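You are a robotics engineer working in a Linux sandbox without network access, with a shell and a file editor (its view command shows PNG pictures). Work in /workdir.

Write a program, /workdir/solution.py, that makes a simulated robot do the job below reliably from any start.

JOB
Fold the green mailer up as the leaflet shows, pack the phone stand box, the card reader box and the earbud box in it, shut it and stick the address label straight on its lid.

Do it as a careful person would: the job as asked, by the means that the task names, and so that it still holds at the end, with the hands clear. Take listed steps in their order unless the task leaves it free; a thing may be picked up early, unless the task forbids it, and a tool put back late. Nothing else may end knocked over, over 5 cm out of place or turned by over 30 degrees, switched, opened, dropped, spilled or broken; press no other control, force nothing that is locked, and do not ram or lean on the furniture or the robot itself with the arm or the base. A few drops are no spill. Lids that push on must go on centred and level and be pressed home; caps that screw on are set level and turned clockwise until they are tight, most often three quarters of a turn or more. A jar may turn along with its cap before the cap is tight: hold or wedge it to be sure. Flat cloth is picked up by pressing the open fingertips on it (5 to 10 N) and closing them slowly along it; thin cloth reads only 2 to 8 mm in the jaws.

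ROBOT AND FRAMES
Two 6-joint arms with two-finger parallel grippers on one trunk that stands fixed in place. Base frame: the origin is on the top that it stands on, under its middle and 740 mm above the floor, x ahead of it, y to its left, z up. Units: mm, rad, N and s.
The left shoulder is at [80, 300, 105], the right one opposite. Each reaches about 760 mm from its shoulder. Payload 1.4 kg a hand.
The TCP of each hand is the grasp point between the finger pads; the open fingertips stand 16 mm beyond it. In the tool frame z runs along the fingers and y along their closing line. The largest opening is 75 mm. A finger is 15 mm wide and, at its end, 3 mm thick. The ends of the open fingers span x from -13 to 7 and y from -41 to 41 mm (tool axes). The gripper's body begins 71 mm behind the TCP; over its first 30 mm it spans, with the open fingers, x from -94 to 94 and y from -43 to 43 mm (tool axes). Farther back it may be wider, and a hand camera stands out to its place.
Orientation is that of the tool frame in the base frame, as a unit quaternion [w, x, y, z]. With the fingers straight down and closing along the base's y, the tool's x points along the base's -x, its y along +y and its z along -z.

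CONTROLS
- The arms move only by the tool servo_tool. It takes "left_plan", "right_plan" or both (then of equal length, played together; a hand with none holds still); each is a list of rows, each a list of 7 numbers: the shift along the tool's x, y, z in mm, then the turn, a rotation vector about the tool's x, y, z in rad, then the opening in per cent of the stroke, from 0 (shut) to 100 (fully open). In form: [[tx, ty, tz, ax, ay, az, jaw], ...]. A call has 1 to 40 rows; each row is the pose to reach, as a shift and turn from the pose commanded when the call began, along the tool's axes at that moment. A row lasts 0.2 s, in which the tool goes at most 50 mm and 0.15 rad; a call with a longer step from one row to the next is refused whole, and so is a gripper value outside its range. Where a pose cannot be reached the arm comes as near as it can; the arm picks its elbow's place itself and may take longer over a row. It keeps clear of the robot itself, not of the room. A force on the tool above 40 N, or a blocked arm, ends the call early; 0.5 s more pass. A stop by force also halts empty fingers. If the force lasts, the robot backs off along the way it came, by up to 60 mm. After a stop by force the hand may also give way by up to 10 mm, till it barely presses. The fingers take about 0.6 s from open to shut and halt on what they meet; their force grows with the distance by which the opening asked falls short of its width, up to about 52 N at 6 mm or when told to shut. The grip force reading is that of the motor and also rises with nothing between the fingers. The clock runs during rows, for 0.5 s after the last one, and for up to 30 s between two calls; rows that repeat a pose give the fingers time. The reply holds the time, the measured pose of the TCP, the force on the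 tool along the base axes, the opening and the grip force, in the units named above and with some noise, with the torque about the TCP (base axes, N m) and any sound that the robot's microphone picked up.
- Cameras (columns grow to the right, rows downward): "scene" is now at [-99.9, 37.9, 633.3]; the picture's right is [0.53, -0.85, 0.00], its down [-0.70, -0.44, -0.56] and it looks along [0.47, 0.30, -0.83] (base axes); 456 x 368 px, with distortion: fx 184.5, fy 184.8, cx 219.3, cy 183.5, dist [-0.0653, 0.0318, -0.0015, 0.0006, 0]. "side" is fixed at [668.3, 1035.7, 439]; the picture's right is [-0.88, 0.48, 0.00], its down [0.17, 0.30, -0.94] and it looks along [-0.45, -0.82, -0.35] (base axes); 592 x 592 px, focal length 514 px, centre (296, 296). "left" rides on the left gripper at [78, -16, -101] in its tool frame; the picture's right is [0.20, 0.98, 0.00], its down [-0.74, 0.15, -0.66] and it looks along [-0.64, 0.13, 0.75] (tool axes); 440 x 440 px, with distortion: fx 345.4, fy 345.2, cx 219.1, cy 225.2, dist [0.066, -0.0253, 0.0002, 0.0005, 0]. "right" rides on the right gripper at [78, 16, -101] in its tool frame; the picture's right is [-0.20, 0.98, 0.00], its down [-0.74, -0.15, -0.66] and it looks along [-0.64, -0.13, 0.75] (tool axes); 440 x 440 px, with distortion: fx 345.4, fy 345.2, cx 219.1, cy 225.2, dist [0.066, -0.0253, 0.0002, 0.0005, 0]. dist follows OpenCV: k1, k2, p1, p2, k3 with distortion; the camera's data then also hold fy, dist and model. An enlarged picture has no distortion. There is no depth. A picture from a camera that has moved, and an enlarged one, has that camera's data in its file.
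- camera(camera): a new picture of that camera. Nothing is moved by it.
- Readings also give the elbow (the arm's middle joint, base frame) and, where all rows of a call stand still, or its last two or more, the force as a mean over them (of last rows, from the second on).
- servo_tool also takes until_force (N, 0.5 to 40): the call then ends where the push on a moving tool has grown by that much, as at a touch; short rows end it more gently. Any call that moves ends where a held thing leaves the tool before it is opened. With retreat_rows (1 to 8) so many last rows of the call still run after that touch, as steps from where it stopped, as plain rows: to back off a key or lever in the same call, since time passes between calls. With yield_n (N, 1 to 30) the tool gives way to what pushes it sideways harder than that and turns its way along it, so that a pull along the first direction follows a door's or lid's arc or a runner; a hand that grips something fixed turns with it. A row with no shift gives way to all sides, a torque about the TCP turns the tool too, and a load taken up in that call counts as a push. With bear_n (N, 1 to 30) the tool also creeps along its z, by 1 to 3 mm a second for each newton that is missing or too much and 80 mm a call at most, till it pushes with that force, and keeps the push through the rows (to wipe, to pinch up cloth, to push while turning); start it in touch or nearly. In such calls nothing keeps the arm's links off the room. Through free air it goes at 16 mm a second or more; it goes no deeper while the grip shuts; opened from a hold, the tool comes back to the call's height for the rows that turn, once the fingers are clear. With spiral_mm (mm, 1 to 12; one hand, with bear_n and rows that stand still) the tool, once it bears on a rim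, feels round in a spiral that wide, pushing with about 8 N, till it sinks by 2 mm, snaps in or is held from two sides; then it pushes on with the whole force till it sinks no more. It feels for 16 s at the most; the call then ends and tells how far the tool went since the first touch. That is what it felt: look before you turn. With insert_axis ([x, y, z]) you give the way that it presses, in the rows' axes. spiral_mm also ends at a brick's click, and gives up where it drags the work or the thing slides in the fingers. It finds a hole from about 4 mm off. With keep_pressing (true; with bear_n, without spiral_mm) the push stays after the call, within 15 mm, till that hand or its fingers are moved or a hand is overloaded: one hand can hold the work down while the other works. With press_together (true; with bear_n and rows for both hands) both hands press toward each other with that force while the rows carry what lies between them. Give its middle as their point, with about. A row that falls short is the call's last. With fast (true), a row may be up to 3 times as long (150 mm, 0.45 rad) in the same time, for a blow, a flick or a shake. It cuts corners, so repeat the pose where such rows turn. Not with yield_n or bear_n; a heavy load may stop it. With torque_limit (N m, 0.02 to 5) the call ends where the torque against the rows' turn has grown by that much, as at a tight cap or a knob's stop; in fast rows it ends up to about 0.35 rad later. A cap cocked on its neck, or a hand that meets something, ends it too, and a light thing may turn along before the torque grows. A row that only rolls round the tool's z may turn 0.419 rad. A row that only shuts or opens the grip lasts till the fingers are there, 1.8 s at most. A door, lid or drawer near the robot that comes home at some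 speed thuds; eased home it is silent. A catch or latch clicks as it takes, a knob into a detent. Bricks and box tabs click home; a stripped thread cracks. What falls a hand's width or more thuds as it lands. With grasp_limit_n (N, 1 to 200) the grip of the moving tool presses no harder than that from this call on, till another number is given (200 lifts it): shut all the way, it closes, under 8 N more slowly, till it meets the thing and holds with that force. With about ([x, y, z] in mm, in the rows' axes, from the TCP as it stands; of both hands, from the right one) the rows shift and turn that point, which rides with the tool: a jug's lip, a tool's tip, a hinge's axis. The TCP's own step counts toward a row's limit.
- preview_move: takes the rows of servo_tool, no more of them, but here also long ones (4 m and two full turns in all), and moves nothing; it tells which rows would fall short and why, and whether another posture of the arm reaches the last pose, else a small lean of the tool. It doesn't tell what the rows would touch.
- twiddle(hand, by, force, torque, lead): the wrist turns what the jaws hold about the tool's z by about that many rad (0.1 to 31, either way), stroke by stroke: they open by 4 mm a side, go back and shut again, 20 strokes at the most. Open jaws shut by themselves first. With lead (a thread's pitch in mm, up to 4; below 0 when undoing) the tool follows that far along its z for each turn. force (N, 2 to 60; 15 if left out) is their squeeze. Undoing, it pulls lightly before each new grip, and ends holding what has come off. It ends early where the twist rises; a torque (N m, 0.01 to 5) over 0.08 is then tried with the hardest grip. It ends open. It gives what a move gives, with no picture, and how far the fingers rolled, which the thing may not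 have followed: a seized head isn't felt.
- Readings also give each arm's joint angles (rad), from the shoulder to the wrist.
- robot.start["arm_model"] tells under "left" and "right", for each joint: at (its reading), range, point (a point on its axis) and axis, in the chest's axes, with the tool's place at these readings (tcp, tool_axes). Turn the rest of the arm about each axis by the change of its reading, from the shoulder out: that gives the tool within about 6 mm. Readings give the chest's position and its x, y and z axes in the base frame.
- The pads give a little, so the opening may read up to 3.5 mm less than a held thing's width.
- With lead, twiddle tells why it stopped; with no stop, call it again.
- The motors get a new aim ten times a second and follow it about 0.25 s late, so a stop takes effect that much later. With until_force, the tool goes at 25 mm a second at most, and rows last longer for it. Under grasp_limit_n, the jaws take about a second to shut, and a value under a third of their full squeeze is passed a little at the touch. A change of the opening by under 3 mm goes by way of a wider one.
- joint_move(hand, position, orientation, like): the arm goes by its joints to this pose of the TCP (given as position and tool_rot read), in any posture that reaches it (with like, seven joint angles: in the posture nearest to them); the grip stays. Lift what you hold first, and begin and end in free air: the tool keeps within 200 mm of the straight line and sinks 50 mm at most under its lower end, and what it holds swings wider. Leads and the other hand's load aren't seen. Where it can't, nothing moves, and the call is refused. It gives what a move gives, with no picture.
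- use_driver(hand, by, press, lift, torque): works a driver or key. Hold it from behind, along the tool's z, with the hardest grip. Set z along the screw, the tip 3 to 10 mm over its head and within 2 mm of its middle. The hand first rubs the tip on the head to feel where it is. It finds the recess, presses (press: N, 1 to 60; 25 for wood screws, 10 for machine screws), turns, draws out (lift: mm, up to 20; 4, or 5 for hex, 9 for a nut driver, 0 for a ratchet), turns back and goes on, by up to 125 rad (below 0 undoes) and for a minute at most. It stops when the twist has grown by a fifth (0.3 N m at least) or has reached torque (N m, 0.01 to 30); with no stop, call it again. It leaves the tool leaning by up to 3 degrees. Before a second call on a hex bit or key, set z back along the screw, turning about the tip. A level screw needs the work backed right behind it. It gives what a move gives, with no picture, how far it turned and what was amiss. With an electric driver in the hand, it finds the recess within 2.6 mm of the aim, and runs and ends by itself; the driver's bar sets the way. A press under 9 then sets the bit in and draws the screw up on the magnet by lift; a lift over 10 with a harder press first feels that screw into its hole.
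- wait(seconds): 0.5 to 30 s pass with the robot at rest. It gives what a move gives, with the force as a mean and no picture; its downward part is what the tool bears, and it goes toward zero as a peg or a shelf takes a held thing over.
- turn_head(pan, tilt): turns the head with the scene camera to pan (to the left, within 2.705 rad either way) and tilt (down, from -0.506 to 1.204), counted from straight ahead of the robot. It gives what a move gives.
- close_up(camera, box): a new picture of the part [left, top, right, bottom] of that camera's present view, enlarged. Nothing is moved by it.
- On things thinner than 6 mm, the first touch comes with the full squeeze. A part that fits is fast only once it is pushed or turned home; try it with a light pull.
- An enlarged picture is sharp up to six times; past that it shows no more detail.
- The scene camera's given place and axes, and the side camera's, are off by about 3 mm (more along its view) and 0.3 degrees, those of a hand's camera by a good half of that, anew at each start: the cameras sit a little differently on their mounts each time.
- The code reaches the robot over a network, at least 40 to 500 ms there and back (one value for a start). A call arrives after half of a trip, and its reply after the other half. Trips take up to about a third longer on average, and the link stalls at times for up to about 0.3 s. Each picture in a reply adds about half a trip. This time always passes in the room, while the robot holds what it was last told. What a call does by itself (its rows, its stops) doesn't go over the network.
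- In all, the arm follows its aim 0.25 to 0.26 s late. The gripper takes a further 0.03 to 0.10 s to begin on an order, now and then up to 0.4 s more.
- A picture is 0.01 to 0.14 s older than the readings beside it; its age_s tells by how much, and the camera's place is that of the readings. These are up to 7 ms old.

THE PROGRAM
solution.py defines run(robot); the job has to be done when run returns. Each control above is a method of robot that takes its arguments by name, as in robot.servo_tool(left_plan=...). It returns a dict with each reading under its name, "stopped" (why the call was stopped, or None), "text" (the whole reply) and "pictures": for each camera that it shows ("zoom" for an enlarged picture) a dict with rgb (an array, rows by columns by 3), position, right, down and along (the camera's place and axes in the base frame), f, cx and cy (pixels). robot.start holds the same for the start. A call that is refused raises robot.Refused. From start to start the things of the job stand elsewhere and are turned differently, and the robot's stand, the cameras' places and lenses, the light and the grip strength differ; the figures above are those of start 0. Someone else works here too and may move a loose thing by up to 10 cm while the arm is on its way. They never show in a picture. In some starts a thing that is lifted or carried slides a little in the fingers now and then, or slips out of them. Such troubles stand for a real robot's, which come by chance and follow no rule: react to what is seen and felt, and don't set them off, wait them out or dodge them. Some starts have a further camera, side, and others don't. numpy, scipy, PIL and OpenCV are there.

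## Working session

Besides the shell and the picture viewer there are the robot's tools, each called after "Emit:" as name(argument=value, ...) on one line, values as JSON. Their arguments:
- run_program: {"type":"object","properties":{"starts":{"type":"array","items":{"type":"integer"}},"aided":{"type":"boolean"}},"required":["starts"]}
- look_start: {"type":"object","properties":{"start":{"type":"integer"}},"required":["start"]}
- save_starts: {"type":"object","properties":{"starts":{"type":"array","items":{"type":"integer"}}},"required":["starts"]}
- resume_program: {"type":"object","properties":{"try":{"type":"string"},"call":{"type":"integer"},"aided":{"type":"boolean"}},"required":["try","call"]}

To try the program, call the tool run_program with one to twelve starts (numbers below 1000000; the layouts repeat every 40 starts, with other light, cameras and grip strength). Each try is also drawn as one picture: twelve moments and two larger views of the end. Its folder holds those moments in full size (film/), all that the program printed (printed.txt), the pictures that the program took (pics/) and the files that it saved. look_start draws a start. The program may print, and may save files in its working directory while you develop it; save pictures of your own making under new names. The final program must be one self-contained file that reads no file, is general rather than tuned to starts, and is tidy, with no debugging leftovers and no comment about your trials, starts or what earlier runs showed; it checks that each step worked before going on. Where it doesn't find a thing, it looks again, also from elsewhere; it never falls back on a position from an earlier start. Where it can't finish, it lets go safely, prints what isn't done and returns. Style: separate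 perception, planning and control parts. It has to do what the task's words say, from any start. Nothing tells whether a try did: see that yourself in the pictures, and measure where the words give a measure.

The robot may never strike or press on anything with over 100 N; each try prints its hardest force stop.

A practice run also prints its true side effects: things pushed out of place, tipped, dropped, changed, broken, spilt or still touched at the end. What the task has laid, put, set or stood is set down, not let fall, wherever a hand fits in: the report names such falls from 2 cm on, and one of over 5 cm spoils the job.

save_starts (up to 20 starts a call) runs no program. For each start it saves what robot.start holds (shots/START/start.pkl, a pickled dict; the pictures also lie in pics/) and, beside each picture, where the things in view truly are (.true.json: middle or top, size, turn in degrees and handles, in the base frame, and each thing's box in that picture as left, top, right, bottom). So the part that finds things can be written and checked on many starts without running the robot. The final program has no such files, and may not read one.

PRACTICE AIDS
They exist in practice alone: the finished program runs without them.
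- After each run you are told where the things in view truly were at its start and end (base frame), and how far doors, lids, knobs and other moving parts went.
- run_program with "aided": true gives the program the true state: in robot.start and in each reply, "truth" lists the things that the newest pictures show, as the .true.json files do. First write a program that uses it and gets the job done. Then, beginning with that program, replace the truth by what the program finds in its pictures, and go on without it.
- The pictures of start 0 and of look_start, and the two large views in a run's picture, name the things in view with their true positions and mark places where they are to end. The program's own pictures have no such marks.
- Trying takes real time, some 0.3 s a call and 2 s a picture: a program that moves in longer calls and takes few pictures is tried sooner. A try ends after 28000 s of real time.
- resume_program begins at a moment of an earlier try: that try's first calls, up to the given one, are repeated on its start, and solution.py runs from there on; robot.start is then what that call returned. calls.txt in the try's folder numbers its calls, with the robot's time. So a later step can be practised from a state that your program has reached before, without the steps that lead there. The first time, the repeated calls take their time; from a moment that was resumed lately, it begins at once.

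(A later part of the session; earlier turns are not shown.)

```bash
cd /workdir; cat dev/p5_moves.py
```

```text
# ----------------------------------------------------------------------------
# Planning, part 3: the folds as stations in the mailer's frame
# ----------------------------------------------------------------------------

SIDES = {"+": 1, "-": -1}
OVERFOLD = 151.0
BITE = 17.0  # how far from a free edge a panel is pushed
# Flaps that are first lifted by a pinch: their length, and the places along the crease where an edge can be had.
FLAPS = {"front": (65.0, (-75, -50, -25, 25, 50, 75)), "inner+": (65.5, (0,)), "inner-": (65.5, (0,))}


def rest_after(angle):
    """Where a crease comes to rest after it has been bent to an angle for a moment."""
    return 5 + max(angle - 17, 0) / 1.8


def outward(name):
    """The way from a flat panel's crease to its free edge."""
    return np.cross(EZ, PANELS[name].axis)


def bearing_of(v):
    return np.degrees(np.arctan2(v[1], v[0]))


def face(name, angles, flat):
    """Where a flat place on a panel's outer face lies at these angles, and the way into the card there."""
    T = panel_poses(np.eye(4), angles)[name]
    return apply(T, (flat[0], flat[1], 0)), T[:3, 2]


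def moved(poses, by):
    """The poses shifted by a vector, or each by its own."""
    poses = poses.copy()
    poses[:, :3, 3] += by
    return poses


def wall_at(angles, wall, angle):
    """The angles with a wall folded. Far over, the floor's corners bend its ears back."""
    back = -np.interp(angle, (118, 128, 149, 158), (0, 22, 45, 71))
    return {**angles, wall: angle, **{f"{wall} ear{tag}": min(back, angles.get(f"{wall} ear{tag}", 0)) for tag in SIDES}}


def side_at(angles, tag, outer, roll):
    """The angles with an outer wall raised and its inner wall rolled over by so much in all."""
    ears = {ear: max(angles.get(ear, 0), outer) for ear in ("front ear" + tag, "back ear" + tag)}
    return {**angles, **ears, "outer" + tag: outer, "top" + tag: roll / 2, "inner" + tag: roll / 2}


def poke(name, angles, flat, short=0.0, axes_=ANY_AXES, by_edge=False, **more):
    """A station at which the shut fingertips push on a panel's outer face, or stand short of it.

    By a free edge, fingers that would not get under the panel push on that edge with their flank."""
    point, push = face(name, angles, flat)
    poses, fits = touching(axes_, point, push), axes_[:, :, 2] @ push > (-0.5 if push[2] > 0.4 else -0.2)
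    if by_edge:
        edge, tip = face(name, angles, flat + BITE * outward(name)[:2])[0], tip_corners(0, 0)
        along, hinge = unit(edge - point), unit(np.cross(edge - point, push))
        flank = tip + (np.vstack([finger_points(0, side)[1] for side in (1, -1)]) - tip) * np.clip(edge[2] - 4, 6, BITE) / 21
        ahead = np.einsum("nij,ni->nj", axes_, np.cross(axes_[:, :, 2], hinge))
        low, high = (corners[(ahead @ corners.T).argmax(1)] for corners in (tip, flank))
        ridge = np.einsum("nij,nj->ni", axes_, low - high)
        slope = np.degrees(np.arctan2(-ridge @ push, -ridge @ along))
        on_edge = poses_at(axes_, edge, high)
        on_edge[:, :3, 3] += np.outer((point - on_edge[:, :3] @ [1, 0, TIP - 8, 1]) @ hinge, hinge)
        poses = np.where((slope > 0)[:, None, None], on_edge, poses)
        fits = (slope < 80) & (slope > -130) & (np.abs(axes_[:, :, 2] @ hinge) < 0.8)
        more.setdefault("grip", (name,))
        push = unit(push - along * max(push[2] - 0.3, 0) * 1.6)
    away = unit(push * [1, 1, 0]) if push[2] > 0 and by_edge else push
    return Station(moved(poses, -short * away), 0.0, angles, touch=(name,), push=None if short else push,
                   spot=(1, 0, TIP), bias=np.where(fits, 0.0, np.inf), **more)


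def pinch(name, angles, along, most):
    """Lifts a flat flap: one fingertip presses the card down by the crease, the other takes the edge round."""
    panel, u, length = PANELS[name], outward(name), FLAPS[name][0]
    opening, inner = length + 9.5, panel.pivot * [1, 1, 0] + along * panel.axis - 4.5 * u
    lean, flip = grid(np.radians(np.arange(-24, 25, 8)), (1, -1))
    upright = np.array([rot(u * a) @ axes(-EZ, y=u * f) for a, f in zip(lean, flip)])
    flaps = (name, panel.parent, "outer+", "outer-")

    def at(roll, height, width, **more):
        turned = rot(panel.axis * np.radians(roll)) @ upright
        spots = np.c_[np.where(lean * flip > 0, -4, 6) * (lean != 0) + (lean == 0), -flip * width / 2, np.full(len(flip), TIP)]
        shape = {**angles, name: max(angles.get(name, 0), roll + 3)}
        return Station(poses_at(turned, inner + height * EZ, spots), width, shape, touch=("table", *flaps), grip=(name,), **more)

    return [at(0, 60, opening, bias=12 * lean ** 2 + (55 - most) / 4, tag="above"), at(0, 14, opening, keep=True, tag="near"),
            at(-6, 8, opening, keep=True), at(0, CARD, opening, keep=True, tag="down")] + \
        [at(roll, CARD, length + 4, keep=True, tag="lift") for roll in np.linspace(0, most, 6)[1:]]


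def by_wall(angles, states):
    """Takes the front wall between the fingers and leads the mailer through some states, each a tag, a place and angles."""
    along, lean, flip = grid(np.arange(-75, 76, 25), np.radians(np.arange(-48, 49, 12)), (1, -1))
    turned = np.array([rot(EX * a) @ axes(-EZ, y=EX * f) for a, f in zip(lean, flip)])
    poses = poses_at(turned, np.c_[np.full(len(lean), HALF_X), along, np.full(len(lean), 28)], (0, 0, TIP))
    held = Station(poses, CARD, {**angles, "front": 90}, grip=("front", "front ear+", "front ear-"))

    def astride(shape, **more):
        wide = np.clip(24 + 66 * np.cos(np.radians(shape["front"])), 30, FULL)
        at = moved(poses, (wide / 2 - 9 - 6 * (shape["front"] > 75)) * EX - 6 * (shape["front"] < 60) * EZ)
        return held.like(at, opening=wide, angles=shape, tag="astride", **more), held.like(moved(at, 55 * EZ), opening=wide, angles=shape, tag="above", **more)

    stations = [*astride(angles)[::-1], held.like(poses, tag="grip")]
    stations[0].keep, stations[0].bias = False, 3 * lean ** 2 + np.abs(along) / 100
    for tag, place, shape in states:
        T = turn_about(PANELS["front"].pivot, PANELS["front"].axis * np.radians(shape["front"] - 90))
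        stations.append(held.like(T @ poses, place=place, angles=shape, tag=tag, touch=("table",)))
    return stations + list(astride({**shape, "front": 90 if states[0][0] == "over" else max(angles["front"], 45)}, place=place))


def slide_by_wall(angles, start, goal):
    distance, turn = gap(start, goal)
    count = 1 + int(max(distance / 50, turn / 0.2))
    return by_wall(angles, [("slide", blend(start, goal, (i + 1) / count), {**angles, "front": 90}) for i in range(count)])


def bend_front(angles, place, most):
    states = [("over", place, wall_at(angles, "front", a)) for a in np.linspace(90, most, 5)[1:]]
    return by_wall(angles, states + [("upright", place, {**angles, "front": 90, "front ear+": -18, "front ear-": -18})])


def crease_back(angles, place, most):
    """Tips the floor up round the back crease, and sets it down again with the back wall at the angle it has kept."""
    def tipped(tag, angle, back):
        T = place @ turn_about(PANELS["back"].pivot, -PANELS["back"].axis * np.radians(angle))
        return tag, T, {**angles, "back": back, "front": 90 - min(angle / 4, 12)}

    rest = rest_after(most)
    return by_wall(angles, [tipped("up", a, a) for a in np.linspace(0, most, 7)[1:]] + [tipped("down", a, rest) for a in np.linspace(rest, 0, 4)])


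def push_by_edge(name, along, shapes):
    """Pushes a lifted flap through some shapes."""
    flat = (PANELS[name].pivot + along * PANELS[name].axis + (FLAPS[name][0] - BITE) * outward(name))[:2]
    near = poke(name, shapes[0], flat, short=12, by_edge=True, grip=(), tag="near")
    return drawn_back(near, 40) + [poke(name, shape, flat, by_edge=True) for shape in shapes]


def curl_side(angles, tag):
    first = np.array([angles.get("outer" + tag, 0), angles.get("top" + tag, 0) + angles.get("inner" + tag, 0)])
    shapes = [side_at(angles, tag, *each) for each in np.linspace(first, (82, max(90, first[1] + 45)), 9)]
    return push_by_edge("inner" + tag, 0, [angles] + shapes[1:])


def drawn_back(station, by):
    """A station and, before it, the same tool poses drawn back along the fingers."""
    first = station.like(moved(station.poses, -by * station.poses[:, :3, 2]), bias=station.bias, keep=False, tag="above")
    return [first, station.like(station.poses, tag=station.tag)]


def fold_back(angles, along):
    """Folds the creased back wall far over, reaching under the lid."""
    contact, first = (-115, along), angles["back"]
    stations = drawn_back(poke("back", angles, contact, short=8, axes_=LOW_AXES, tag="near"), 50)
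    for a in np.linspace(first, OVERFOLD, 2 + int((OVERFOLD - first) / 12)):
        stations.append(poke("back", wall_at(angles, "back", a), contact, axes_=LOW_AXES if a < 65 else ANY_AXES))
    return stations


def fold_ear(angles, name, goal=140.0):
    flat = (93.5 * (1 if "front" in name else -1), 142 * SIDES[name[-1]])
    first = angles.get(name, 0)
    stations = [poke(name, angles, flat, short=14, tag="near")]
    return stations + [poke(name, {**angles, name: a}, flat) for a in np.linspace(first, goal, 2 + int((goal - first) / 22))]


def roll_side(angles, tag, side):
    """One fingertip rolls the inner wall over and down while the other comes to back the outer wall."""
    name, s = "inner" + tag, SIDES[tag]
    lean, x = grid(np.radians(np.arange(-32, 33, 8)), (-14, 0, 14))
    walls = (name, "top" + tag, "outer" + tag, "front ear" + tag, "back ear" + tag)
    first = angles.get("outer" + tag, 0), angles.get("top" + tag, 0) + angles.get(name, 0)

    def at(outer, roll, tilt, short=0.0, **more):
        shape = side_at(angles, tag, outer, roll)
        tilt = np.radians(tilt)
        across = s * np.cos(tilt) * EY - np.sin(tilt) * EZ
        point, push = face(name, shape, (0, s * 222))
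        back, back_push = face("outer" + tag, shape, (0, s * 150))
        opening = min(FULL, (back - point) @ back_push / (across @ back_push) + np.interp(roll, (60, 125, 180), (14, 3, 0)))
        turned = np.array([rot(across * s * a) @ axes(np.cross(across, s * EX), y=-side * across) for a in lean])
        corners = finger_points(opening, side)[0]
        poses = touching(turned, point - short * push, push, opening, side)
        return Station(moved(poses, np.outer(x, EX)), opening, shape, touch=walls, grip=walls if roll > 115 else (),
                       push=None if short else push, spot=corners.mean(0), **more)

    stations = [at(*first, 55, short=16, bias=4 * lean ** 2 + np.abs(x) / 14, tag="near")]
    for share, tilt in ((0, 55), (0.33, 48), (0.67, 40), (1, 32)):
        stations.append(at(first[0] + (88 - first[0]) * share, first[1] + (100 - first[1]) * share, tilt, keep=True))
    stations += [at(90, roll, tilt, keep=True) for roll, tilt in ((118, 22), (135, 14), (150, 8), (165, 3))]
    stations.append(at(90, 180, 0, keep=True, tag="squeeze"))
    last = stations[-1]
    return stations + [last.like(last.poses, opening=26.0, tag="open"), last.like(moved(last.poses, 24 * EZ + 12 * EX), opening=26.0, tag="off")]


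def transfer(angles, size, source, targets, height):
    """Takes a box across its width from one pose to one of some others, all in the mailer's frame."""
    turn, lean, target = grid(np.arange(4) if size[0] < 60 else (0, 2), np.radians(np.arange(-45, 46, 15)), np.arange(len(targets)))
    grips = poses_at(np.array([rot(EZ * t * np.pi / 2) @ rot(EY * a) @ axes(-EZ, y=EY) for t, a in zip(turn, lean)]),
                     np.outer(4 + 6 * np.abs(lean), EZ), (1, 0, TIP))
    taken, put = source @ grips, np.array(targets)[target] @ grips
    wide, snug = min(size[1] + 22, FULL), size[1] + 9
    return [Station(moved(taken, 45 * EZ), wide, angles, bias=5 * lean ** 2 + target * 0.02, tag="above")] + [
        Station(poses, opening, angles, touch=("table",), keep=True, tag=tag) for poses, opening, tag in (
            (taken, wide, "take"), (moved(taken, height * EZ), size[1], "lifted"), (moved(put, height * EZ), size[1], "over"),
            (moved(put, 30 * EZ), size[1], "near"), (put, snug, "put"), (moved(put, 35 * EZ), snug, "off"))]


HOLD_AXES = all_axes((90, 77, 64, 51, 40))[::2]


def hold_down(places, during):
    """Presses the card down with the shut fingers at one of some places, the first being liked best, during another hand's stations."""
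    poses = np.vstack([touching(HOLD_AXES, np.array([x, y, CARD]), -EZ) for x, y in places])
    bias = 3 * (1 + poses[:, 2, 2]) + np.repeat(np.arange(len(places)), len(HOLD_AXES)) * 0.5
    under = "floor" if places[0][0] > -HALF_X else "back"
    picked = sorted({0, *np.linspace(len(during) // 2, len(during) - 1, 3).astype(int), np.argmax([sum(s.angles.values()) for s in during])})
    stations = []
    for each in (during[i] for i in picked[::-1]):
        stations.append(Station(panel_poses(np.eye(4), each.angles)[under] @ poses, 0.0, each.angles, touch=(under, "table"), bias=0.0 if stations else bias, keep=bool(stations), tag="down"))
        stations[-1].place = each.place
    return stations + [stations[-1].like(moved(poses, 14 * EZ), tag="near")]


class Plan:
    """Which hand works along which stations, and where the other holds the mailer."""

    def __init__(self, cost, hand, stations, holder=None):
        self.cost, self.hand, self.stations, self.holder = cost, hand, stations, holder


def other(hand):
    return HANDS[1 - HANDS.index(hand)]


def plan_move(room, variants, holds=None):
    """The best of some variants of a move, each a list of stations, with either hand; None if there is none.

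    holds(stations) gives the stations of the hand that keeps the mailer still meanwhile."""
    found = []
    for hand in HANDS:
        for stations in variants():
            cost = room.chain(hand, stations)
            if np.isfinite(cost):
                found.append(Plan(cost, hand, stations))
    best = None
    for plan in sorted(found, key=lambda p: p.cost)[:5]:
        if best is not None and plan.cost > best.cost - 0.5:
            break
        if holds is not None:
            plan.holder = holds(plan.stations)
            plan.cost += 0.5 * room.chain(other(plan.hand), plan.holder, [room.sweep(plan.hand, plan.stations)])
        if plan.cost < (np.inf if best is None else best.cost):
            best = plan
    return best


def work_side(stations):
    """On which side of the mailer's middle line a move ends."""
    return 1 if apply(stations[-1].pose, (0, 0, TIP))[1] > 0 else -1


def plan_pinch(room, angles, name):
    for most in (55, 46, 38, 30):
        plan = plan_move(room, lambda: [pinch(name, angles, along, most) for along in FLAPS[name][1]])
        if plan:
            return plan
    return None


def plan_fold_back(room, angles):
    """The other hand holds the front wall, about opposite the push and so that the lid has to give way little."""
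    for lid in (140, 128, 116):
        def holds(stations):
            states = [("hold", room.place, {**s.angles, "lid": min(0, lid - s.angles["back"])}) for s in stations[2::2] + stations[-1:]]
            holder = by_wall(angles, states)
            along = apply(stations[-1].pose, (0, 0, TIP))[1]
            holder[0].bias = ((holder[2].poses[:, 1, 3] - along) / 50) ** 2
            return holder[:-2] + [holder[i].like(holder[i].poses, tag=holder[i].tag, angles={**angles, "back": 90}) for i in (1, 0)]
        plan = plan_move(room, lambda: [fold_back(angles, along) for along in (-45, 0, 45)], holds)
        if plan:
            return plan
    return None


def plan_bend_front(room, angles):
    for most in (153, 149, 145):
        plan = plan_move(room, lambda: [bend_front(angles, room.place, most)])
        if plan:
            return plan
    return None


def plan_crease_back(room, angles):
    def holds(stations):
        s = -work_side(stations)
        return hold_down([(x, y * s) for x in (-82, -90) for y in (50, 80)], [each for each in stations if each.tag in ("grip", "up")])

    for most in (95, 80, 65):
        plan = plan_move(room, lambda: [crease_back(angles, room.place, most)], holds)
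        if plan:
            return plan
    return None


def plan_ear(room, angles, name):
    s = SIDES[name[-1]]
    return plan_move(room, lambda: [fold_ear(angles, name)],
                     lambda stations: hold_down([(0, 0), (0, -30 * s), (20, -30 * s), (0, -60 * s), (20, -60 * s)], stations))


def plan_side(room, angles, tag, variants):
    s = SIDES[tag]
    return plan_move(room, variants, lambda stations: hold_down([(0, 10 * s), (0, -20 * s), (15, -20 * s), (0, -45 * s), (15, -45 * s), (10, -70 * s)], stations))


def plan_curl(room, angles, tag):
    return plan_side(room, angles, tag, lambda: [curl_side(angles, tag)])


def plan_roll(room, angles, tag):
    return plan_side(room, angles, tag, lambda: [roll_side(angles, tag, side) for side in (1, -1)])


def plan_slide(room, angles, goal):
    for share in (1, 0.7, 0.45, 0.25):
        plan = plan_move(room, lambda: [slide_by_wall(angles, room.place, blend(room.place, goal, share))])
        if plan:
            return plan
    return None


def plan_transfer(room, angles, name, targets, height=40.0):
    """Plans to put a box down at one of some poses in the base frame."""
    box, back = room.things[name], inv(room.place)

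    def variants():
        stations = transfer(angles, box.size, back @ box.pose, [back @ T for T in targets], height)
        stations[3].swing = np.inf
        return [stations]
    return plan_move(Room(room.kins, room.place, {n: s for n, s in room.things.items() if n != name}), variants)


def lookouts(room, angles, hand, mount, aims, distances, rng, balls=(), count=400):
    """True joint angles, well clear of everything, at which a hand's camera looks down at one of some points."""
    turned = ANY_AXES[rng.integers(len(ANY_AXES), size=5 * count)]
    sight = unit(mount[:3, :3] @ [0, -0.25, 1])
    turned = turned[(turned @ sight)[:, 2] < -0.6][:count]
    spots = mount[:3, 3] + rng.uniform(*distances, (len(turned), 1)) * sight
    T = poses_at(turned, np.asarray(aims)[rng.integers(len(aims), size=len(turned))], spots)
    kin = room.kins[hand]
    q = kin.solve(T)[0]
    q = q[(kin.slack(T) > 0.1) & (np.abs(q[:, 4] - np.pi / 2) < 1.1) & (T[:, 2, 3] > 110)]
    if not len(q):
        return q
    centres = arm_balls(kin, q, FULL)
    return q[np.minimum(clearance(centres, room.solids(angles), balls), own_clearance(kin, centres)) >= FAR - 1]


def blank_points(place, angles):
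    return np.vstack([apply(T, np.c_[PANELS[name].outline, np.zeros(len(PANELS[name].outline))]) for name, T in panel_poses(place, angles).items()])


def distance_to_blank(xy, places):
    """How far some points lie from the flat blank at the nearest of some places."""
    points = np.c_[xy, np.zeros(len(xy))]
    return np.min([((apply(inv(place), points)[:, :2] @ FAN) - extents).max(1) for place in places for extents in CardShape.extents.values()], 0)


def parking(room, ground, name, places):
    """Poses on bare table where a box is out of the way of a blank at some places."""
    box, xy = room.things[name], np.column_stack(grid(np.arange(75, 700, 25), np.arange(-750, 751, 25)))
    away = distance_to_blank(xy, places) - box.radius
    free = np.min([np.linalg.norm(xy - thing.middle[:2], axis=1) - thing.radius for thing in room.things.values() if thing is not box], 0, initial=1e3)
    reach = np.min([np.abs(np.linalg.norm(xy - kin.base[:2], axis=1) - 300) for kin in room.kins.values()], 0)
    cost = np.linalg.norm(xy - box.middle[:2], axis=1) / 400 + 4 * np.exp(-away / 35) + (reach / 130) ** 4
    cost[(ground.room_at(xy) < box.radius + 5) | (free < box.radius + 25) | (away < 20)] = np.inf
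    return [flat_pose(*xy[i], yaw) for i in np.argsort(cost)[:30:3] if np.isfinite(cost[i]) for yaw in np.arange(4) * np.pi / 4]
```

```bash
cd /workdir; cat dev/p6_work.py dev/p8_job.py
```

```text
# ----------------------------------------------------------------------------
# Control, part 2: carrying out plans
# ----------------------------------------------------------------------------

HOLD_FORCE = 24.0


class Hands:
    """Takes the hands through free air and along the stations of a plan."""

    def __init__(self, arms, eyes):
        self.arms, self.eyes = arms, eyes
        self.room = Room({hand: arms[hand].kin for hand in HANDS}, np.eye(4), {})
        self.angles = {}
        self.rng = np.random.default_rng(0)
        self.holder = None

    def refresh(self):
        self.room.place, self.room.things, self.angles = self.eyes.place, self.eyes.solids(), self.eyes.angles

    def expect(self, *args, **more):
        self.eyes.expect(*args, **more)
        self.refresh()

    def glance(self, hand):
        """Lines a hand up with the mailer by its own camera."""
        was = self.room.place
        self.eyes.track(self.eyes.hand_view(hand))
        self.refresh()
        distance, turn = gap(was, self.room.place)
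        if distance + 150 * turn > 25:
            raise Trouble("the mailer has moved")

    def balls(self, hand):
        arm = self.arms[hand]
        return coarse(arm_balls(arm.kin, arm.true_q, arm.opening))

    def check(self, why):
        if why:
            raise Trouble(why)

    def way(self, hand, start, goal, openings, solids, load=None):
        """Rows that lead through free air from some true joint angles to others."""
        kin = self.arms[hand].kin
        way = route(kin, start, goal, openings, solids, [self.balls(other(hand))], self.rng, load)
        if way is None:
            raise Trouble(f"no free way for the {hand} hand")
        return [(stop - kin.departure(stop - kin.errors[:6]), np.zeros(6), jaw if load is None else 0) for stop, jaw in way]

    def travel(self, hand, q, opening):
        arm = self.arms[hand]
        self.check(self.arms.play({hand: self.way(hand, arm.true_q, q, (arm.opening, opening), self.room.solids(self.angles))}, grasp_limit_n=200))

    def reach(self, hand, station):
        self.travel(hand, self.arms[hand].kin.solve(self.room.place @ station.pose)[0], station.opening)

    def make_way(self, hand, balls):
        """Takes a hand clear of some balls, if it is not."""
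        arm = self.arms[hand]
        kin, solids = arm.kin, self.room.solids(self.angles)
        if clearance(arm_balls(kin, arm.true_q[None], arm.opening), {}, balls, ("table",))[0] > 20:
            return
        q = np.column_stack([*grid(np.linspace(-1.6, 0.6, 12), (-0.2, 0.1, 0.4), (0.9, 1.3), (0.6, 1.1), [np.pi / 2], [0.0])])
        free = clearance(arm_balls(kin, q, arm.opening), solids, [*balls, self.balls(other(hand))])
        self.travel(hand, q[np.argmin(np.abs(q - arm.true_q) @ [3, 1, 1, 1, 1, 1] - free)], arm.jaw)

    def goal(self, station, force=NO_FORCE, opening=None):
        return Goal(self.room.place_at(station) @ station.pose, station.opening if opening is None else opening, force, station.spot)

    def hold(self, hand, stations, look=True):
        """Presses the mailer down."""
        self.reach(hand, stations[-1])
        if look:
            self.glance(hand)
        self.press(hand, self.room.place @ stations[-2].pose, HOLD_FORCE)
        self.holder = hand

    def let_go(self):
        hand, self.holder = self.holder, None
        if hand:
            self.arms.move({hand: [Goal(force=-EZ * HOLD_FORCE / 3), Goal(shift(14 * EZ) @ self.arms[hand].aim)]})

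    def step(self, hand, goals, **options):
        """Moves the working hand; the holding hand leans against its push."""
        paths = {hand: goals}
        if self.holder:
            paths[self.holder] = [Goal(force=-EZ * HOLD_FORCE - 0.5 * goal.force * [1, 1, 0]) for goal in goals]
        self.check(self.arms.move(paths, **options))

    def follow(self, hand, stations, effort=0.0):
        """Goes along stations, pushing as hard as it takes where they say so. Returns that force and what it lacks, mm."""
        arm, lag = self.arms[hand], 0.0
        for station in stations:
            if station.push is None:
                effort = 0.0
                self.step(hand, [self.goal(station)], step=12 if station.touch and station.tag != "near" else 25)
                if station.tag == "near":
                    self.glance(hand)
                    self.step(hand, [self.goal(station)])
                    self.arms.settle([hand])
                self.trace(hand, station, effort, 0)
                continue
            push, effort = self.room.place[:3, :3] @ station.push, max(effort, 3.0 * bool(station.grip and station.push[2] > 0.2))
            for _ in range(4 if station is stations[-1] else 2):
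                goal = self.goal(station, effort * push)
                self.step(hand, [goal], step=10)
                lag = (apply(goal.pose, station.spot) - apply(arm.pose, station.spot)) @ push
                self.trace(hand, station, effort, lag)
                if abs(lag) > 1:
                    effort = np.clip(effort + 0.9 * lag / max(push @ arm.softness(station.spot) @ push, 0.8), 0, 18)
                if abs(lag) < (1.5 if station is stations[-1] else 6):
                    break
        return effort, lag

    def trace(self, hand, station, effort, lag):
        pass

    def prepare(self, plan):
        """Brings the hands to the start of a plan, the holder pressing."""
        self.make_way(plan.hand, [self.room.sweep(other(plan.hand), plan.holder)] if plan.holder else [])
        if plan.holder:
            self.hold(other(plan.hand), plan.holder)
        else:
            self.make_way(other(plan.hand), [self.room.sweep(plan.hand, plan.stations)])
        self.reach(plan.hand, plan.stations[0])

    def press(self, hand, T, force, spot=(1, 0, TIP)):
        """Sets the tool down at about a pose and presses there. Gives the pose at the height that it was found."""
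        self.step(hand, [Goal(shift(4 * EZ) @ T), Goal(shift(-5 * EZ) @ T)], step=4, hold=1)
        height = (apply(self.arms[hand].pose, spot) - apply(T, spot))[2]
        self.trace(hand, Station(T[None], 0, {}, spot=spot, tag="feel"), force, height)
        T = shift(height * EZ) @ T
        self.step(hand, [Goal(T, force=-force * t * EZ, spot=spot) for t in (0.6, 1)])
        return T

    def transfer(self, plan, name):
        """Carries a box from where the hand's camera finds it."""
        hand, arm, was = plan.hand, self.arms[plan.hand], self.room.things[name]
        above, take, lifted, over, near, put, off = plan.stations
        place = self.room.place
        self.prepare(plan)
        found = self.eyes.find_box(self.eyes.hand_view(hand), name)
        self.refresh()
        box = self.room.things[name]
        distance, turn = gap(was.pose, box.pose)
        if not found or distance + 60 * turn > 30:
            raise Trouble(f"the {name} is not where it was")
        source = box.pose @ inv(was.pose) @ place
        held, solids = inv(source @ take.pose), self.room.solids(self.angles)
        del solids[name]
        ends = arm.kin.solve(np.array([source @ lifted.pose, place @ over.pose]))[0]
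        way = self.way(hand, *ends, [box.size[1]] * 2, solids, apply(held, box.corners))
        self.step(hand, [Goal(shift(22 * EZ) @ source @ take.pose)])
        self.arms.settle([hand], tolerance=2)
        self.step(hand, [Goal(source @ take.pose)], step=12)
        self.step(hand, [Goal(opening=0)], hold=2, grasp_limit_n=35)
        if abs(arm.opening - box.size[1]) > 5:
            self.step(hand, [Goal(opening=take.opening), Goal(source @ above.pose)], grasp_limit_n=200)
            raise Trouble(f"the {name} was missed")
        self.step(hand, [Goal(source @ lifted.pose)])
        if self.arms.play({hand: way}) and abs(arm.opening - box.size[1]) > 5:
            raise Trouble(f"the {name} slipped from the hand")
        self.arms.move({hand: [Goal(place @ over.pose), Goal(place @ near.pose)]}, step=20)
        self.arms.settle([hand])
        self.arms.move({hand: [Goal(place @ put.pose)]}, step=10)
        self.step(hand, [Goal(opening=put.opening)], hold=1, grasp_limit_n=200)
        self.step(hand, [Goal(place @ off.pose)], step=15)
        T = place @ put.pose @ held @ box.pose
        self.eyes.belief.put(name, [*T[:2, 3], yaw_of(T)], [4, 4, 0.08])
        found = self.eyes.find_box(self.eyes.hand_view(hand), name) or self.eyes.find_box(self.eyes.whole_view(), name)
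        self.refresh()
        if not found:
            raise Trouble(f"the {name} was lost on the way")

    def take_wall(self, plan):
        """Grips the front wall, which stands it upright."""
        hand, (above, astride, grip) = plan.hand, plan.stations[:3]
        self.make_way(other(hand), [self.room.sweep(hand, plan.stations)])
        self.reach(hand, above)
        self.glance(hand)
        self.follow(hand, [astride])
        self.step(hand, [self.goal(grip), Goal(opening=0)], step=2, hold=2, grasp_limit_n=200)
        self.trace(hand, grip, 0, 0)
        if self.arms[hand].opening > 8:
            self.free_wall(plan, grip, astride, above)
            raise Trouble("the front wall was not gripped")

    def free_wall(self, plan, grip, off, above):
        self.step(plan.hand, [self.goal(grip, opening=CARD), self.goal(off)], step=2)
        self.step(plan.hand, [self.goal(above)])

    def carry(self, hand, stations):
        self.step(hand, [self.goal(s, opening=0) for s in stations], step=14, turn=0.06)
        self.trace(hand, stations[-1], 0, 0)

    def slide(self, plan):
        """Moves the mailer by its front wall."""
        self.take_wall(plan)
        self.carry(plan.hand, plan.stations[3:-2])
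        self.arms.settle([plan.hand], tolerance=2)
        self.free_wall(plan, *plan.stations[-3:])
        self.expect(place=plan.stations[-1].place, slip=4)

    def bend_front(self, plan, seconds):
        """Folds the front wall far over in the fingers and holds it so, that it may stay upright."""
        self.take_wall(plan)
        over, hand = plan.stations[3:-2], plan.hand
        self.carry(hand, over[:-1])
        self.arms.settle([hand], tries=2)
        self.arms.wait(seconds)
        self.trace(hand, over[-2], 0, 0)
        self.carry(hand, over[-2::-1] + over[-1:])
        self.free_wall(plan, *plan.stations[-3:])
        self.expect({"front": 90, "front ear+": -18, "front ear-": -18}, 8, slip=4)

    def crease_back(self, plan, seconds):
        """Lifts the floor by the front wall while the other hand pins the back wall to the table."""
        hand, place = plan.hand, self.room.place
        self.take_wall(plan)
        self.room.place, self.angles = place, plan.stations[2].angles
        self.hold(other(hand), plan.holder, look=False)
        up, down = ([s for s in plan.stations if s.tag == tag] for tag in ("up", "down"))
        self.carry(hand, up)
        self.arms.wait(seconds)
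        self.trace(hand, up[-1], 0, 0)
        self.carry(hand, down[:1])
        self.let_go()
        self.room.place, self.angles = down[0].place, down[0].angles
        self.make_way(other(hand), [self.room.sweep(hand, down), *[card_balls(s.place, s.angles) for s in down]])
        self.room.place = place
        self.carry(hand, down[1:])
        self.free_wall(plan, *plan.stations[-3:])
        self.expect({"back": down[0].angles["back"]}, 10, slip=6)

    def pinch(self, plan, name, wanted, press=25.0):
        """Pinches a flap up, again and again till it should rest at the angle wanted."""
        hand, arm = plan.hand, self.arms[plan.hand]
        self.prepare(plan)
        _, near, _, down, *lift = plan.stations
        self.follow(hand, [near])
        first, length = -1 if lift[-1].pose[2, 1] > 0 else 1, FLAPS[name][0]
        axis, most = self.room.place[:3, :3] @ PANELS[name].axis, np.degrees(gap(down.pose, lift[-1].pose)[1])
        T, corners = self.room.place @ down.pose, tip_corners(down.opening, first)
        inner = corners[apply(T, corners)[:, 2] < apply(T, corners)[:, 2].min() + 1].mean(0)
        middle = inner * [1, 0, 1]
        seated = self.press(hand, turn_about(apply(T, inner), -axis * CARD / down.opening) @ T, press, middle)
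        seated = turn_about(apply(seated, middle), axis * (rotvec(arm.pose[:3, :3] @ seated[:3, :3].T) @ axis)) @ seated
        pivot, rest, held = apply(seated, inner), self.angles.get(name, 0) + self.angles.get("top" + name[-1], 0), True

        def rolled(angle, width, opening=None, share=1.0):
            """The hand rolled about the inner fingertip, which bears that share more of the push than the outer one."""
            spot = inner + first * (width - down.opening) / 2 * EY
            T = turn_about(pivot, axis * np.radians(angle)) @ seated
            return Goal(shift(pivot - apply(T, spot)) @ T, opening, -press * EZ, middle + (spot - middle) * share)

        def holds(goals, squeeze, **options):
            why = self.arms.move({hand: goals}, turn=0.1, grasp_limit_n=squeeze, **options)
            if why: print("   ", why[:90])
            self.trace(hand, down, 0, np.degrees(rotvec(arm.pose[:3, :3] @ seated[:3, :3].T) @ axis))
            return not why and arm.opening > reach - 15

        while held and rest < wanted:
            reach, flat = length * np.cos(np.radians(rest)), rest < 10
            held = holds([rolled(3 * t, reach + 3, 0, t) for t in [0, 0, 0, *np.linspace(0, 1, 28 if flat else 6)]], 7)
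            if held and flat:
                held = holds([rolled(a, arm.opening, share=t) for a, t in ((1.5, 0.5), (0, 0), (-1, -0.3))], 7, hold=3)
                pivot = pivot * EZ + apply(arm.pose, inner + first * (arm.opening + 2 - down.opening) / 2 * EY) * [1, 1, 0]
                held = held and holds([rolled(a, arm.opening + 2, share=t) for a, t in ((-1, -0.3), (-1, -0.3), (0, 0.3), (1, 1))], self.G)
            if held:
                held = holds([rolled(a, arm.opening + 2) for a in np.linspace(4, most, 13)], self.G if flat else 11, hold=6)
            if held:
                top = most + rest
                rest, width = rest_after(top), min(arm.opening + 12, FULL)
                self.step(hand, [rolled(a, arm.opening + 2) for a in np.linspace(most, most - top + rest, 4)[1:]], turn=0.1)
                self.step(hand, [rolled(most - top + rest, width, width), rolled(3, width)], grasp_limit_n=200)
        aim = arm.aim
        self.step(hand, [Goal(shift(-5 * aim[:3, 2]) @ aim), Goal(opening=max(arm.opening, 30)), Goal(shift(-65 * aim[:3, 2]) @ aim)], step=12, grasp_limit_n=200)
        self.expect({name: rest}, 8 if held else 30, slip=4)

    def fold(self, plan, seconds, name, rest):
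        """Pushes a panel along a plan, holds it there for a while, and eases it back to where it rests."""
        self.prepare(plan)
        effort, lag = self.follow(plan.hand, plan.stations[1:])
        if seconds:
            self.arms.wait(seconds)
        self.trace(plan.hand, plan.stations[-1], effort, lag)
        pushes = [s for s in plan.stations if s.push is not None][::-1]
        last = next((s for s in pushes if s.angles[name] < rest - 5), pushes[-1])
        back = pushes[1:pushes.index(last) + 1]
        R = self.room.place[:3, :3]
        goals = [self.goal(s, R @ s.push * effort * 0.7 * max(0, s.angles[name] - rest) / (pushes[0].angles[name] - rest)) for s in back]
        self.step(plan.hand, goals + [Goal(shift(-8 * R @ last.push) @ self.room.place @ last.pose)], step=14)
        self.let_go()
        self.expect({name: rest}, 8, slip=4)


# ----------------------------------------------------------------------------
# The job, step by step
# ----------------------------------------------------------------------------

class Job(Hands):

    def __init__(self, robot):
        arms = Arms(robot)
        super().__init__(arms, Eyes(arms))

    def attempt(self, step, *args, tries=4):
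        """Runs a step; after trouble it frees the hands, looks again and starts the step anew."""
        for left in range(tries)[::-1]:
            try:
                return step(*args)
            except Trouble as trouble:
                print(f"{step.__name__}: {trouble}")
                self.let_go()
                if not left:
                    raise
                self.look_round()

    def look(self, *hands):
        """Looks at the mailer from the head and from some hands."""
        for hand in hands:
            self.eyes.track(self.eyes.hand_view(hand))
        self.eyes.track(self.eyes.head_view(apply(self.eyes.place, (-50, 0, 40)), 230))
        self.refresh()

    def look_round(self):
        self.look()
        view = self.eyes.whole_view()
        self.eyes.ground.add(view)
        for name in ("label", *ITEMS):
            self.eyes.find_box(view, name)
        self.refresh()

    def survey(self):
        """Finds the things, and learns how each arm errs by looking at the blank from several postures."""
        eyes, view = self.eyes, self.eyes.scene_view(self.eyes.head)
        if not eyes.find_blank(view):
            raise Trouble("the mailer was not found")
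        for name in ("label", *ITEMS):
            eyes.find_box(view, name)
        self.refresh()
        aims = apply(self.room.place, [(x, y, 0) for x in (-90, 0, 80) for y in (-130, 0, 130)])
        for hand in sorted(HANDS, key=lambda h: np.linalg.norm(self.arms[h].tip - aims[4])):
            arm, used = self.arms[hand], []
            self.make_way(other(hand), [np.array([[*aims[4][:2], z, 200] for z in (100, 300)])])
            for _ in range(8):
                q = lookouts(self.room, {}, hand, arm.mount, aims, (260, 380), self.rng, [self.balls(other(hand))])
                fresh = np.min([np.minimum(np.linalg.norm(q - each, axis=1), 1.3) for each in used], 0) if used else 0
                self.travel(hand, q[np.argmax(fresh - 0.3 * np.linalg.norm(q - arm.true_q, axis=1))], FULL)
                if eyes.fit(eyes.hand_view(hand), "mailer", (12, 7, 4, 2.5, 2), rough=len(used) < 3):
                    used.append(arm.true_q)
                self.refresh()
                if len(used) == 5:
                    break
            else:
                raise Trouble(f"the {hand} arm could not be calibrated")
        for point in ((200, -500), (200, 500), self.room.place[:2, 3]):
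            view = eyes.turn_head(point)
            eyes.ground.add(view)
            for name in ("label", *ITEMS):
                if name not in eyes.belief:
                    eyes.find_box(view, name)
        self.refresh()

    def park(self, name, places):
        """Moves a box out of the way of the blank at some places, if it is in it."""
        box = self.room.things[name]
        if distance_to_blank(box.corners[:, :2], places).min() < 70:
            plan = plan_transfer(self.room, self.angles, name, parking(self.room, self.eyes.ground, name, places))
            if plan:
                self.transfer(plan, name)

    def planned(self, plan):
        if plan is None:
            raise Trouble("no way to do it was found")
        return plan

    def lift(self, name, wanted):
        """Pinches a flap up till it rests at an angle."""
        plan = self.planned(plan_pinch(self.room, self.angles, name))
        self.pinch(plan, name, wanted)
        self.look(plan.hand)
        if self.angles[name] + self.angles.get("top" + name[-1], 0) < wanted - 6:
            raise Trouble(f"the {name} flap did not stay up")

    def move_mailer(self, goal):
        for _ in range(5):
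            distance, turn = gap(self.room.place, goal)
            if distance + 150 * turn < 15:
                return
            plan = self.planned(plan_slide(self.room, self.angles, goal))
            self.slide(plan)
            self.look(plan.hand)
        raise Trouble("the mailer did not follow")

    def stand(self, plan, name, seconds, least):
        self.fold(self.planned(plan), seconds, name, 90)
        self.look(plan.hand)
        if self.angles[name] < least:
            raise Trouble(f"the {name} panel did not stay up")
```

```bash
cd /workdir; cat dev/x.py dev/e.py dev/lib2.py dev/t30.py; sed -n 1,64p dev/lib.py
```

```text
# ---- dev experiment helper (aided)
import os
TN={'front':'front wall','back':'back wall','lid':'lid','tuck':'tuck flap'}
for t_,s_ in (('+','right'),('-','left')):
    for a_,b_ in (('front ear','front ear'),('back ear','back ear'),('outer','outer wall'),('top','wall top'),('inner','inner wall'),('wing','lid wing')): TN[a_+t_]=s_+' '+b_
class Proxy:
    def __init__(s,robot): s.r=robot; s.n=0; s.start=robot.start; s.Refused=robot.Refused; s.tr={}; s.last=[]; s.t=0; s.note(robot.start)
    def note(s,r):
        T=r.get('truth') or []; s.truth=T; s.t=r.get('time_s',s.t)
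        for t in T: s.tr[t['name'].replace('green mailer ','')]=t
        s.last=[t['name'].replace('green mailer ','') for t in T]
        for l in r.get('text','').splitlines():
            if 'heard' in l or 'sound' in l.lower(): print('  SOUND',l[:100])
    def __getattr__(s,k):
        def f(**a): s.n+=1; r=getattr(s.r,k)(**a); s.note(r); return r
        return f
def ang(a): return ' '.join('%s=%.0f'%(k.replace('ront ear','e').replace('ack ear','e'),v) for k,v in a.items() if abs(v)>1.5)
class XE(Eyes):
    TRUE=True; LOG=False
    def truth_angles(s): R=s.robot; return {n:R.tr[t]['now'] for n,t in TN.items() if t in R.last}
    def track(s,view):
        R=s.robot; ta=s.truth_angles(); before=copy.deepcopy(s.belief)
        if s.TRUE: s.expect(ta,0.7)
        ok=Eyes.track(s,view); z,n,met=s.belief.last
        o=''
        if 'green mailer' in R.last:
            m=R.tr['green mailer']; o='err %s %.1f'%(np.round(s.place[:2,3]-m['centre'][:2]).astype(int),wrap(np.degrees(yaw_of(s.place))-m['yaw'],90))
        if s.LOG or not ok: print('   see',view.source,ok,'%d/%d'%(met.sum(),len(met)),o)
        s.k=getattr(s,'k',0)+1; v=copy.copy(view); v.eye=None; v.known={}; v.smooth=v.shares=None
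        dump((v,before['mailer'],before.spread('mailer'),s.belief['mailer'],ta,ok,R.truth),'v%03d.pkl'%s.k)
        return ok
class X(Job):
    @staticmethod
    def get(robot,verbose=1):
        P=Proxy(robot)
        if 'arm_model' in robot.start and robot.start.get('time_s',0)<2:
            c=X.__new__(X); A=Arms(P); Hands.__init__(c,A,XE(A)); c.done=[]; c.n=0; c.side=View(robot.start['pictures']['side']) if 'side' in robot.start['pictures'] else None
        else:
            t0=robot.start['time_s']; print('t0',t0)
            for f in sorted(glob.glob('/workdir/runs/*/ck_*.pkl'),key=lambda f:(abs(float(f.split('_')[-1][:-4])-t0)//3,-int(f.split('/')[3][:3])))[:12]:
                c,P.n,P.tr=undump(f); e=max(np.abs(c.arms[h].q-np.array(robot.start[h+'_joint angles'])[JOINTS]).max() for h in HANDS)
                if e<.02: break
            else: raise Exception('no checkpoint')
            print('resumed',f)
        c.robot=c.arms.robot=c.eyes.robot=P; c.verbose=verbose; return c
    def do(s,tag,f,*a,tries=2):
        if tag in s.done: return
        t=time.time(); s.attempt(f,*a,tries=tries); s.done.append(tag); s.obs(tag); P=s.robot; s.arms.wait(0.5)
        s.robot=s.arms.robot=s.eyes.robot=None
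        dump((s,P.n,P.tr),'ck_%s_%.1f.pkl'%(tag.replace(' ','_'),P.t)); s.robot=s.arms.robot=s.eyes.robot=P
        M=s.room.place; print('DONE',tag,'call',P.n,'t=%.0f'%P.t,np.round(M[:2,3]),'%.0f'%np.degrees(yaw_of(M)),ang(s.angles))
    def look(s,*h):
        Job.look(s,*h)
        if s.eyes.TRUE and s.side and len(s.eyes.truth_angles())<14:
            s.snap(apply(s.room.place,(-30,0,40)),170,'side'); s.expect(s.eyes.truth_angles(),0.7)
    def obs(s,tag): pass
    def snap(s,P,half=100,tag=''):
        if s.side is None: return
        c=s.side; uv=c.project(np.array(P,float)); k=c.f[0]*half/apply(inv(c.pose),P)[2]
        try: r=s.arms.take(s.robot.close_up(camera='side',box=[int(uv[0]-k),int(uv[1]-k),int(uv[0]+k),int(uv[1]+k)]))
        except s.robot.Refused: return
        s.save(r['pictures']['zoom'],tag)
    def cam(s,cam,tag=''): s.save(s.arms.take(s.robot.camera(camera=cam))['pictures'][cam],tag)
    def save(s,p,tag):
        s.n+=1; cv2.imwrite('s%02d_%s.png'%(s.n,tag.replace(' ','_')),(255*(p['rgb'][:,:,::-1]/255.)**0.7).astype(np.uint8))
    def trace(s,h,st,effort,lag):
        if not s.verbose: return
        if st.tag=='feel': print('  feel %.1f'%lag); return
        if s.verbose==2 and st.tag=='down': s.snap(s.arms[h].tip,55,'down')
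        A=s.arms; R=s.robot; a=A[h]; B=inv(s.room.place); now={n:R.tr[t]['now'] for n,t in TN.items() if t in R.last and (abs(R.tr[t]['now']-s.angles.get(n,0))>2.5 or abs(st.angles.get(n,0)-s.angles.get(n,0))>2.5)}
        m=R.tr.get('green mailer'); err=apply(B@a.pose,st.spot)-apply(st.pose,st.spot)
        print(' ',st.tag or '',np.round(apply(B@a.pose,st.spot)).astype(int),'e',np.round(err).astype(int),'f%.0f l%.1f'%(effort,lag),'w%.1f g%.0f'%(a.opening,a.grip),np.round(B[:3,:3]@a.force).astype(int),'M%s y%.0f t%.0f'%(np.round(apply(B,m['centre'])[:2]).astype(int),wrap(m['yaw']-np.degrees(yaw_of(s.room.place)),90),m.get('tilt',0)) if 'green mailer' in R.last else '',ang(now))
    def planned(s,plan):
        plan=Job.planned(s,plan)
        f=lambda T:'b%.0f d%.0f'%(bearing_of(T[:3,2]),np.degrees(np.arcsin(-T[2,2])))
        if s.verbose: print('PLAN',plan.hand,'%.1f'%plan.cost,f(plan.stations[0].pose),'->',f(plan.stations[-1].pose),'hold '+str(np.round(apply(plan.holder[0].pose,(0,0,TIP))[:2]))+f(plan.holder[0].pose) if plan.holder else '')
        return plan

import sys,traceback
def run(robot):
    out=sys.stdout; sys.stdout=open('log.txt','w',1)
    try: main(robot)
    except Exception as e: traceback.print_exc(limit=-3,file=sys.stdout); print(repr(e)[:100],file=out)
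    finally: sys.stdout=out
def main(robot):
    c=X.get(robot,1)
    c.do('survey',c.survey); c.SPLIT=3
    c.P,c.G,c.A={18:(27,13,0),23:(27,13,4),9:(30,16,4),30:(30,16,0)}[int(os.getcwd().split('start')[-1]) if 'start' in os.getcwd() else 18]
    print(c.P,c.G,c.A)
    for n in ('front','back'):
        try: c.do(n,c.lift,n,20,tries=1)
        except Trouble as t: pass
import sys,os; os.environ['OPENBLAS_NUM_THREADS']='1'; sys.path.insert(0,'/workdir/dev')
for _f in ('p0_geom','p1_see','p2_arm','p4_plan','p5_moves','p3_ctl','p7_eyes','p6_work','p8_job','dbg','x'): exec(compile(open(f'/workdir/dev/{_f}.py').read(),_f,'exec'))
def things(s):
    T={}
    for f in glob.glob(f'/workdir/shots/{s%40}/pics/*.true.json'):
        for t in json.load(open(f))['things']: T[t['name'].replace('green mailer ','')]=t
    return T
def mailer(T):
    m=T['green mailer']; y=np.radians(m['yaw']); c=np.array(m['centre'][:2]); best=None
    for k in range(4):
        M=flat_pose(*c,y+k*np.pi/2); e=0
        for n,p in PANELS.items():
            if n in TN and TN[n] in T: e+=np.linalg.norm(apply(M,[*p.outline.mean(0),0])[:2]-T[TN[n]]['centre'][:2])
        if 'inside' in T: e+=np.linalg.norm(apply(M,[-4,0,0])[:2]-T['inside']['top'][:2])
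        if best is None or e<best[0]: best=e,M
    return best[1]
class FR:
    def __init__(s,n): s.start=pickle.load(open(f'/workdir/shots/{n}/start.pkl','rb'))
ST=pickle.load(open('/workdir/shots/23/start.pkl','rb'))
KINS={h:Kinematics(ST['arm_model'][h],np.array(ST['chest position'])) for h in HANDS}
_s=open('/workdir/dev/lib.py').read(); exec(_s[_s.index('def bdr'):])
def room_of(s):
    T=things(s); th={n:Box(flat_pose(*T[n]['centre'][:2],np.radians(T[n]['yaw'])),sp.size) for n,sp in ITEMS.items() if n in T}
    if 'label feeder' in T: th['feeder']=Box(flat_pose(*T['label feeder']['centre'][:2],np.radians(T['label feeder']['yaw'])),FEEDER)
    return Room(KINS,mailer(T),th)
# t30.py "[(x,y,yaw)]" [op prefixes]: op costs at places
from lib2 import *
def seq():
    o=[('pf',lambda r:plan_pinch(r,{},'front'))]+[('pi'+t,lambda r,t=t:plan_pinch(r,{'front':45},'inner'+t)) for t in '-+']
    a={'inner+':22,'inner-':22}
    o.append(('bend',lambda r,a=a:plan_bend_front(r,{**a,'front':50})))
    a={**a,'front':90,'front ear+':-18,'front ear-':-18}; o.append(('crease',lambda r,a=a:plan_crease_back(r,a)))
    a={**a,'back':48}; o.append(('back',lambda r,a=a:plan_fold_back(r,a)))
    a={**a,'back':90,'lid':-5,'back ear+':-18,'back ear-':-18}
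    for n in ('front ear-','back ear-','front ear+','back ear+'):
        o.append((n[0]+'e'+n[-1],lambda r,a=a,n=n:plan_ear(r,a,n))); a={**a,n:80}
    for t in '-+':
        o.append(('curl'+t,lambda r,a=a,t=t:plan_curl(r,a,t))); a=side_at(a,t,45,60)
        o.append(('roll'+t,lambda r,a=a,t=t:plan_roll(r,a,t))); a=side_at(a,t,90,180)
    return o
if __name__=='__main__':
  for P in eval(sys.argv[1]):
    r=Room(KINS,flat_pose(P[0],P[1],np.radians(P[2])),{}); o=''; t0=time.time()
    for n,f in seq():
        if len(sys.argv)>2 and not any(n.startswith(k) for k in sys.argv[2:]): continue
        p=f(r); o+=' %s:%s'%(n,'%s%.1f'%(p.hand[0],p.cost) if p else '--')
        if p and n=='back': o+='(%.0f y%.0f h%.0f %s)'%(p.holder[-3].angles['lid'],apply(p.stations[-1].pose,(0,0,TIP))[1],p.holder[2].pose[1,3],bdr(p.holder[2].pose))
        if p and n in('bend','crease'): o+='(%.0f)'%max(s.angles['front' if n=='bend' else 'back'] for s in p.stations if s.tag in('over','up'))
    print(P,o,'%.0fs'%(time.time()-t0),flush=True)
import sys,os; os.environ['OPENBLAS_NUM_THREADS']='1'; sys.path.insert(0,'/workdir/dev')
for _f in ('p0_geom','p1_see','p2_arm','p4_plan','p5_moves','dbg'): exec(compile(open(f'/workdir/dev/{_f}.py').read(),_f,'exec'))
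ST=pickle.load(open('/workdir/shots/23/start.pkl','rb'))
KINS={h:Kinematics(ST['arm_model'][h],np.array(ST['chest position'])) for h in HANDS}
def seq():
    a={}
    yield 'pf',lambda r:plan_pinch(r,a,'front')
    a={'front':53}
    yield 'pb',lambda r:plan_pinch(r,a,'back')
    a={'front':53,'back':22,'back ear+':8,'back ear-':8}
    yield 'back',lambda r:plan_fold_back(r,a)
    a={'front':53,'back':90,'lid':int(os.environ.get('LID',-25)),'back ear+':-27,'back ear-':-27}
    yield 'front',lambda r:plan_front(r,a)
    a.update({'front':90,'front ear+':-27,'front ear-':-27})
    for t in '+-':
        for w in('back','front'):
            yield w[0]+'e'+t,lambda r:plan_ear(r,a,w+' ear'+t)
            a[w+' ear'+t]=86
    for t in '+-':
        yield 'pi'+t,lambda r:plan_pinch(r,a,'inner'+t)
        a['inner'+t]=22
        yield 'curl'+t,lambda r:plan_curl(r,a,t)
        a=side_at(a,t,46,44)
        yield 'roll'+t,lambda r:plan_roll(r,a,t)
        a=side_at(a,t,90,180)
def why(r,hand,stations,idx=None,balls=()):
    """per station: number IK-feasible, best clearance and its culprit"""
    alive=None; o=''
    for i,s in enumerate(stations):
        K=r.kins[hand]; T=r.place@s.poses; q=K.solve(T)[0]; ik=(K.slack(T)>0.04)&(np.abs(q[:,4]-np.pi/2)<1.35)
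        C=arm_balls(K,q,s.opening); S=r.solids(s.angles); fr={'table':clearance(C,{},(),s.touch),'own':own_clearance(K,C)}
        for n in S: fr[n]=clearance(C+np.float32([0,0,1000]),{n:Solid(shift(EZ*1000)@S[n].pose,S[n].outline,S[n].low,S[n].high)},(),s.touch,s.grip)
        A=np.array(list(fr.values())); m=A.min(0)
        if not ik.any(): o+=f' [{i}:noIK]'; continue
        b=np.where(ik,m,-99).argmax(); o+=f' [{i}:{ik.sum()}/{(ik&(m>0)).sum()} {list(fr)[A[:,b].argmin()]} {m[b]:.0f}]'
    print(hand,o)
def bdr(T):
    z=T[:3,2]; b=bearing_of(z); d=np.degrees(np.arcsin(-z[2])); R0=tool_axes(b,d,0)[0]; return '(%.0f,%.0f,%.0f)'%(b,d,np.degrees(np.arctan2(T[:3,0]@R0[:,1],T[:3,0]@R0[:,0])))
def culprits(r,hand,s,which,balls=()):
    K=r.kins[hand]; T=r.place@s.poses[which]; q,bey=K.solve(T); ik=(K.slack(T)>0.04)&(np.abs(q[:,4]-np.pi/2)<1.35)
    C=arm_balls(K,q,s.opening); S=r.solids(s.angles); up=np.float32([0,0,3000]); fr={'table/pole':clearance(C,{},(),s.touch),'own':own_clearance(K,C)}
    if len(balls): fr['other']=clearance(C+up,{},[b+[0,0,3000,0] for b in balls])
    for n in S: fr[n]=clearance(C+up,{n:Solid(shift(up)@S[n].pose,S[n].outline,S[n].low,S[n].high)},(),s.touch,s.grip)
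    A=np.array(list(fr.values())); o={}
    for i in range(len(T)):
        if not ik[i]: k='reach' if bey[i]>-12 else 'J%d'%(np.minimum(q[i]-K.low-np.eye(6)[4]*.2,K.high-q[i]-np.eye(6)[4]*.2).argmin()+1); v=0
        else: k=list(fr)[A[:,i].argmin()]; v=A[:,i].min()
        if v>0: k='ok'
        n,b=o.get(k,(0,-999)); o[k]=(n+1,max(b,v))
    return ' '.join('%s:%d(%.0f)'%(k,*v) for k,v in o.items())
def stuck(r,hand,st,balls=()):
    i=r.stuck
    if i==0: return 'at 0: '+culprits(r,hand,st[0],np.flatnonzero(np.isfinite(st[0].bias)),balls)
    w=r.trail[-1][0]; nxt=w
    if not st[i].keep: nxt=np.flatnonzero(np.sqrt(np.maximum(3-st[i-1].poses[w,:3,:3].reshape(-1,9)@st[i].poses[:,:3,:3].reshape(-1,9).T,0)).min(0)<.42)
    return 'at %d/%d (%d left: %s): '%(i,len(st),len(w),''.join(bdr(st[i-1].poses[k]) for k in w[:3]))+culprits(r,hand,st[i],nxt,balls)
def debug():
    old=Room.chain
    def chain(s,hand,stations,balls=(),**k):
        c=old(s,hand,stations,balls,**k)
        print('  ',hand,'holder' if len(balls) else 'actor','ok %.1f %s->%s'%(c,bdr(stations[0].pose),bdr(stations[-1].pose)) if np.isfinite(c) else stuck(s,hand,stations,balls))
        return c
    Room.chain=chain
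if os.environ.get('DBG'): debug()
```

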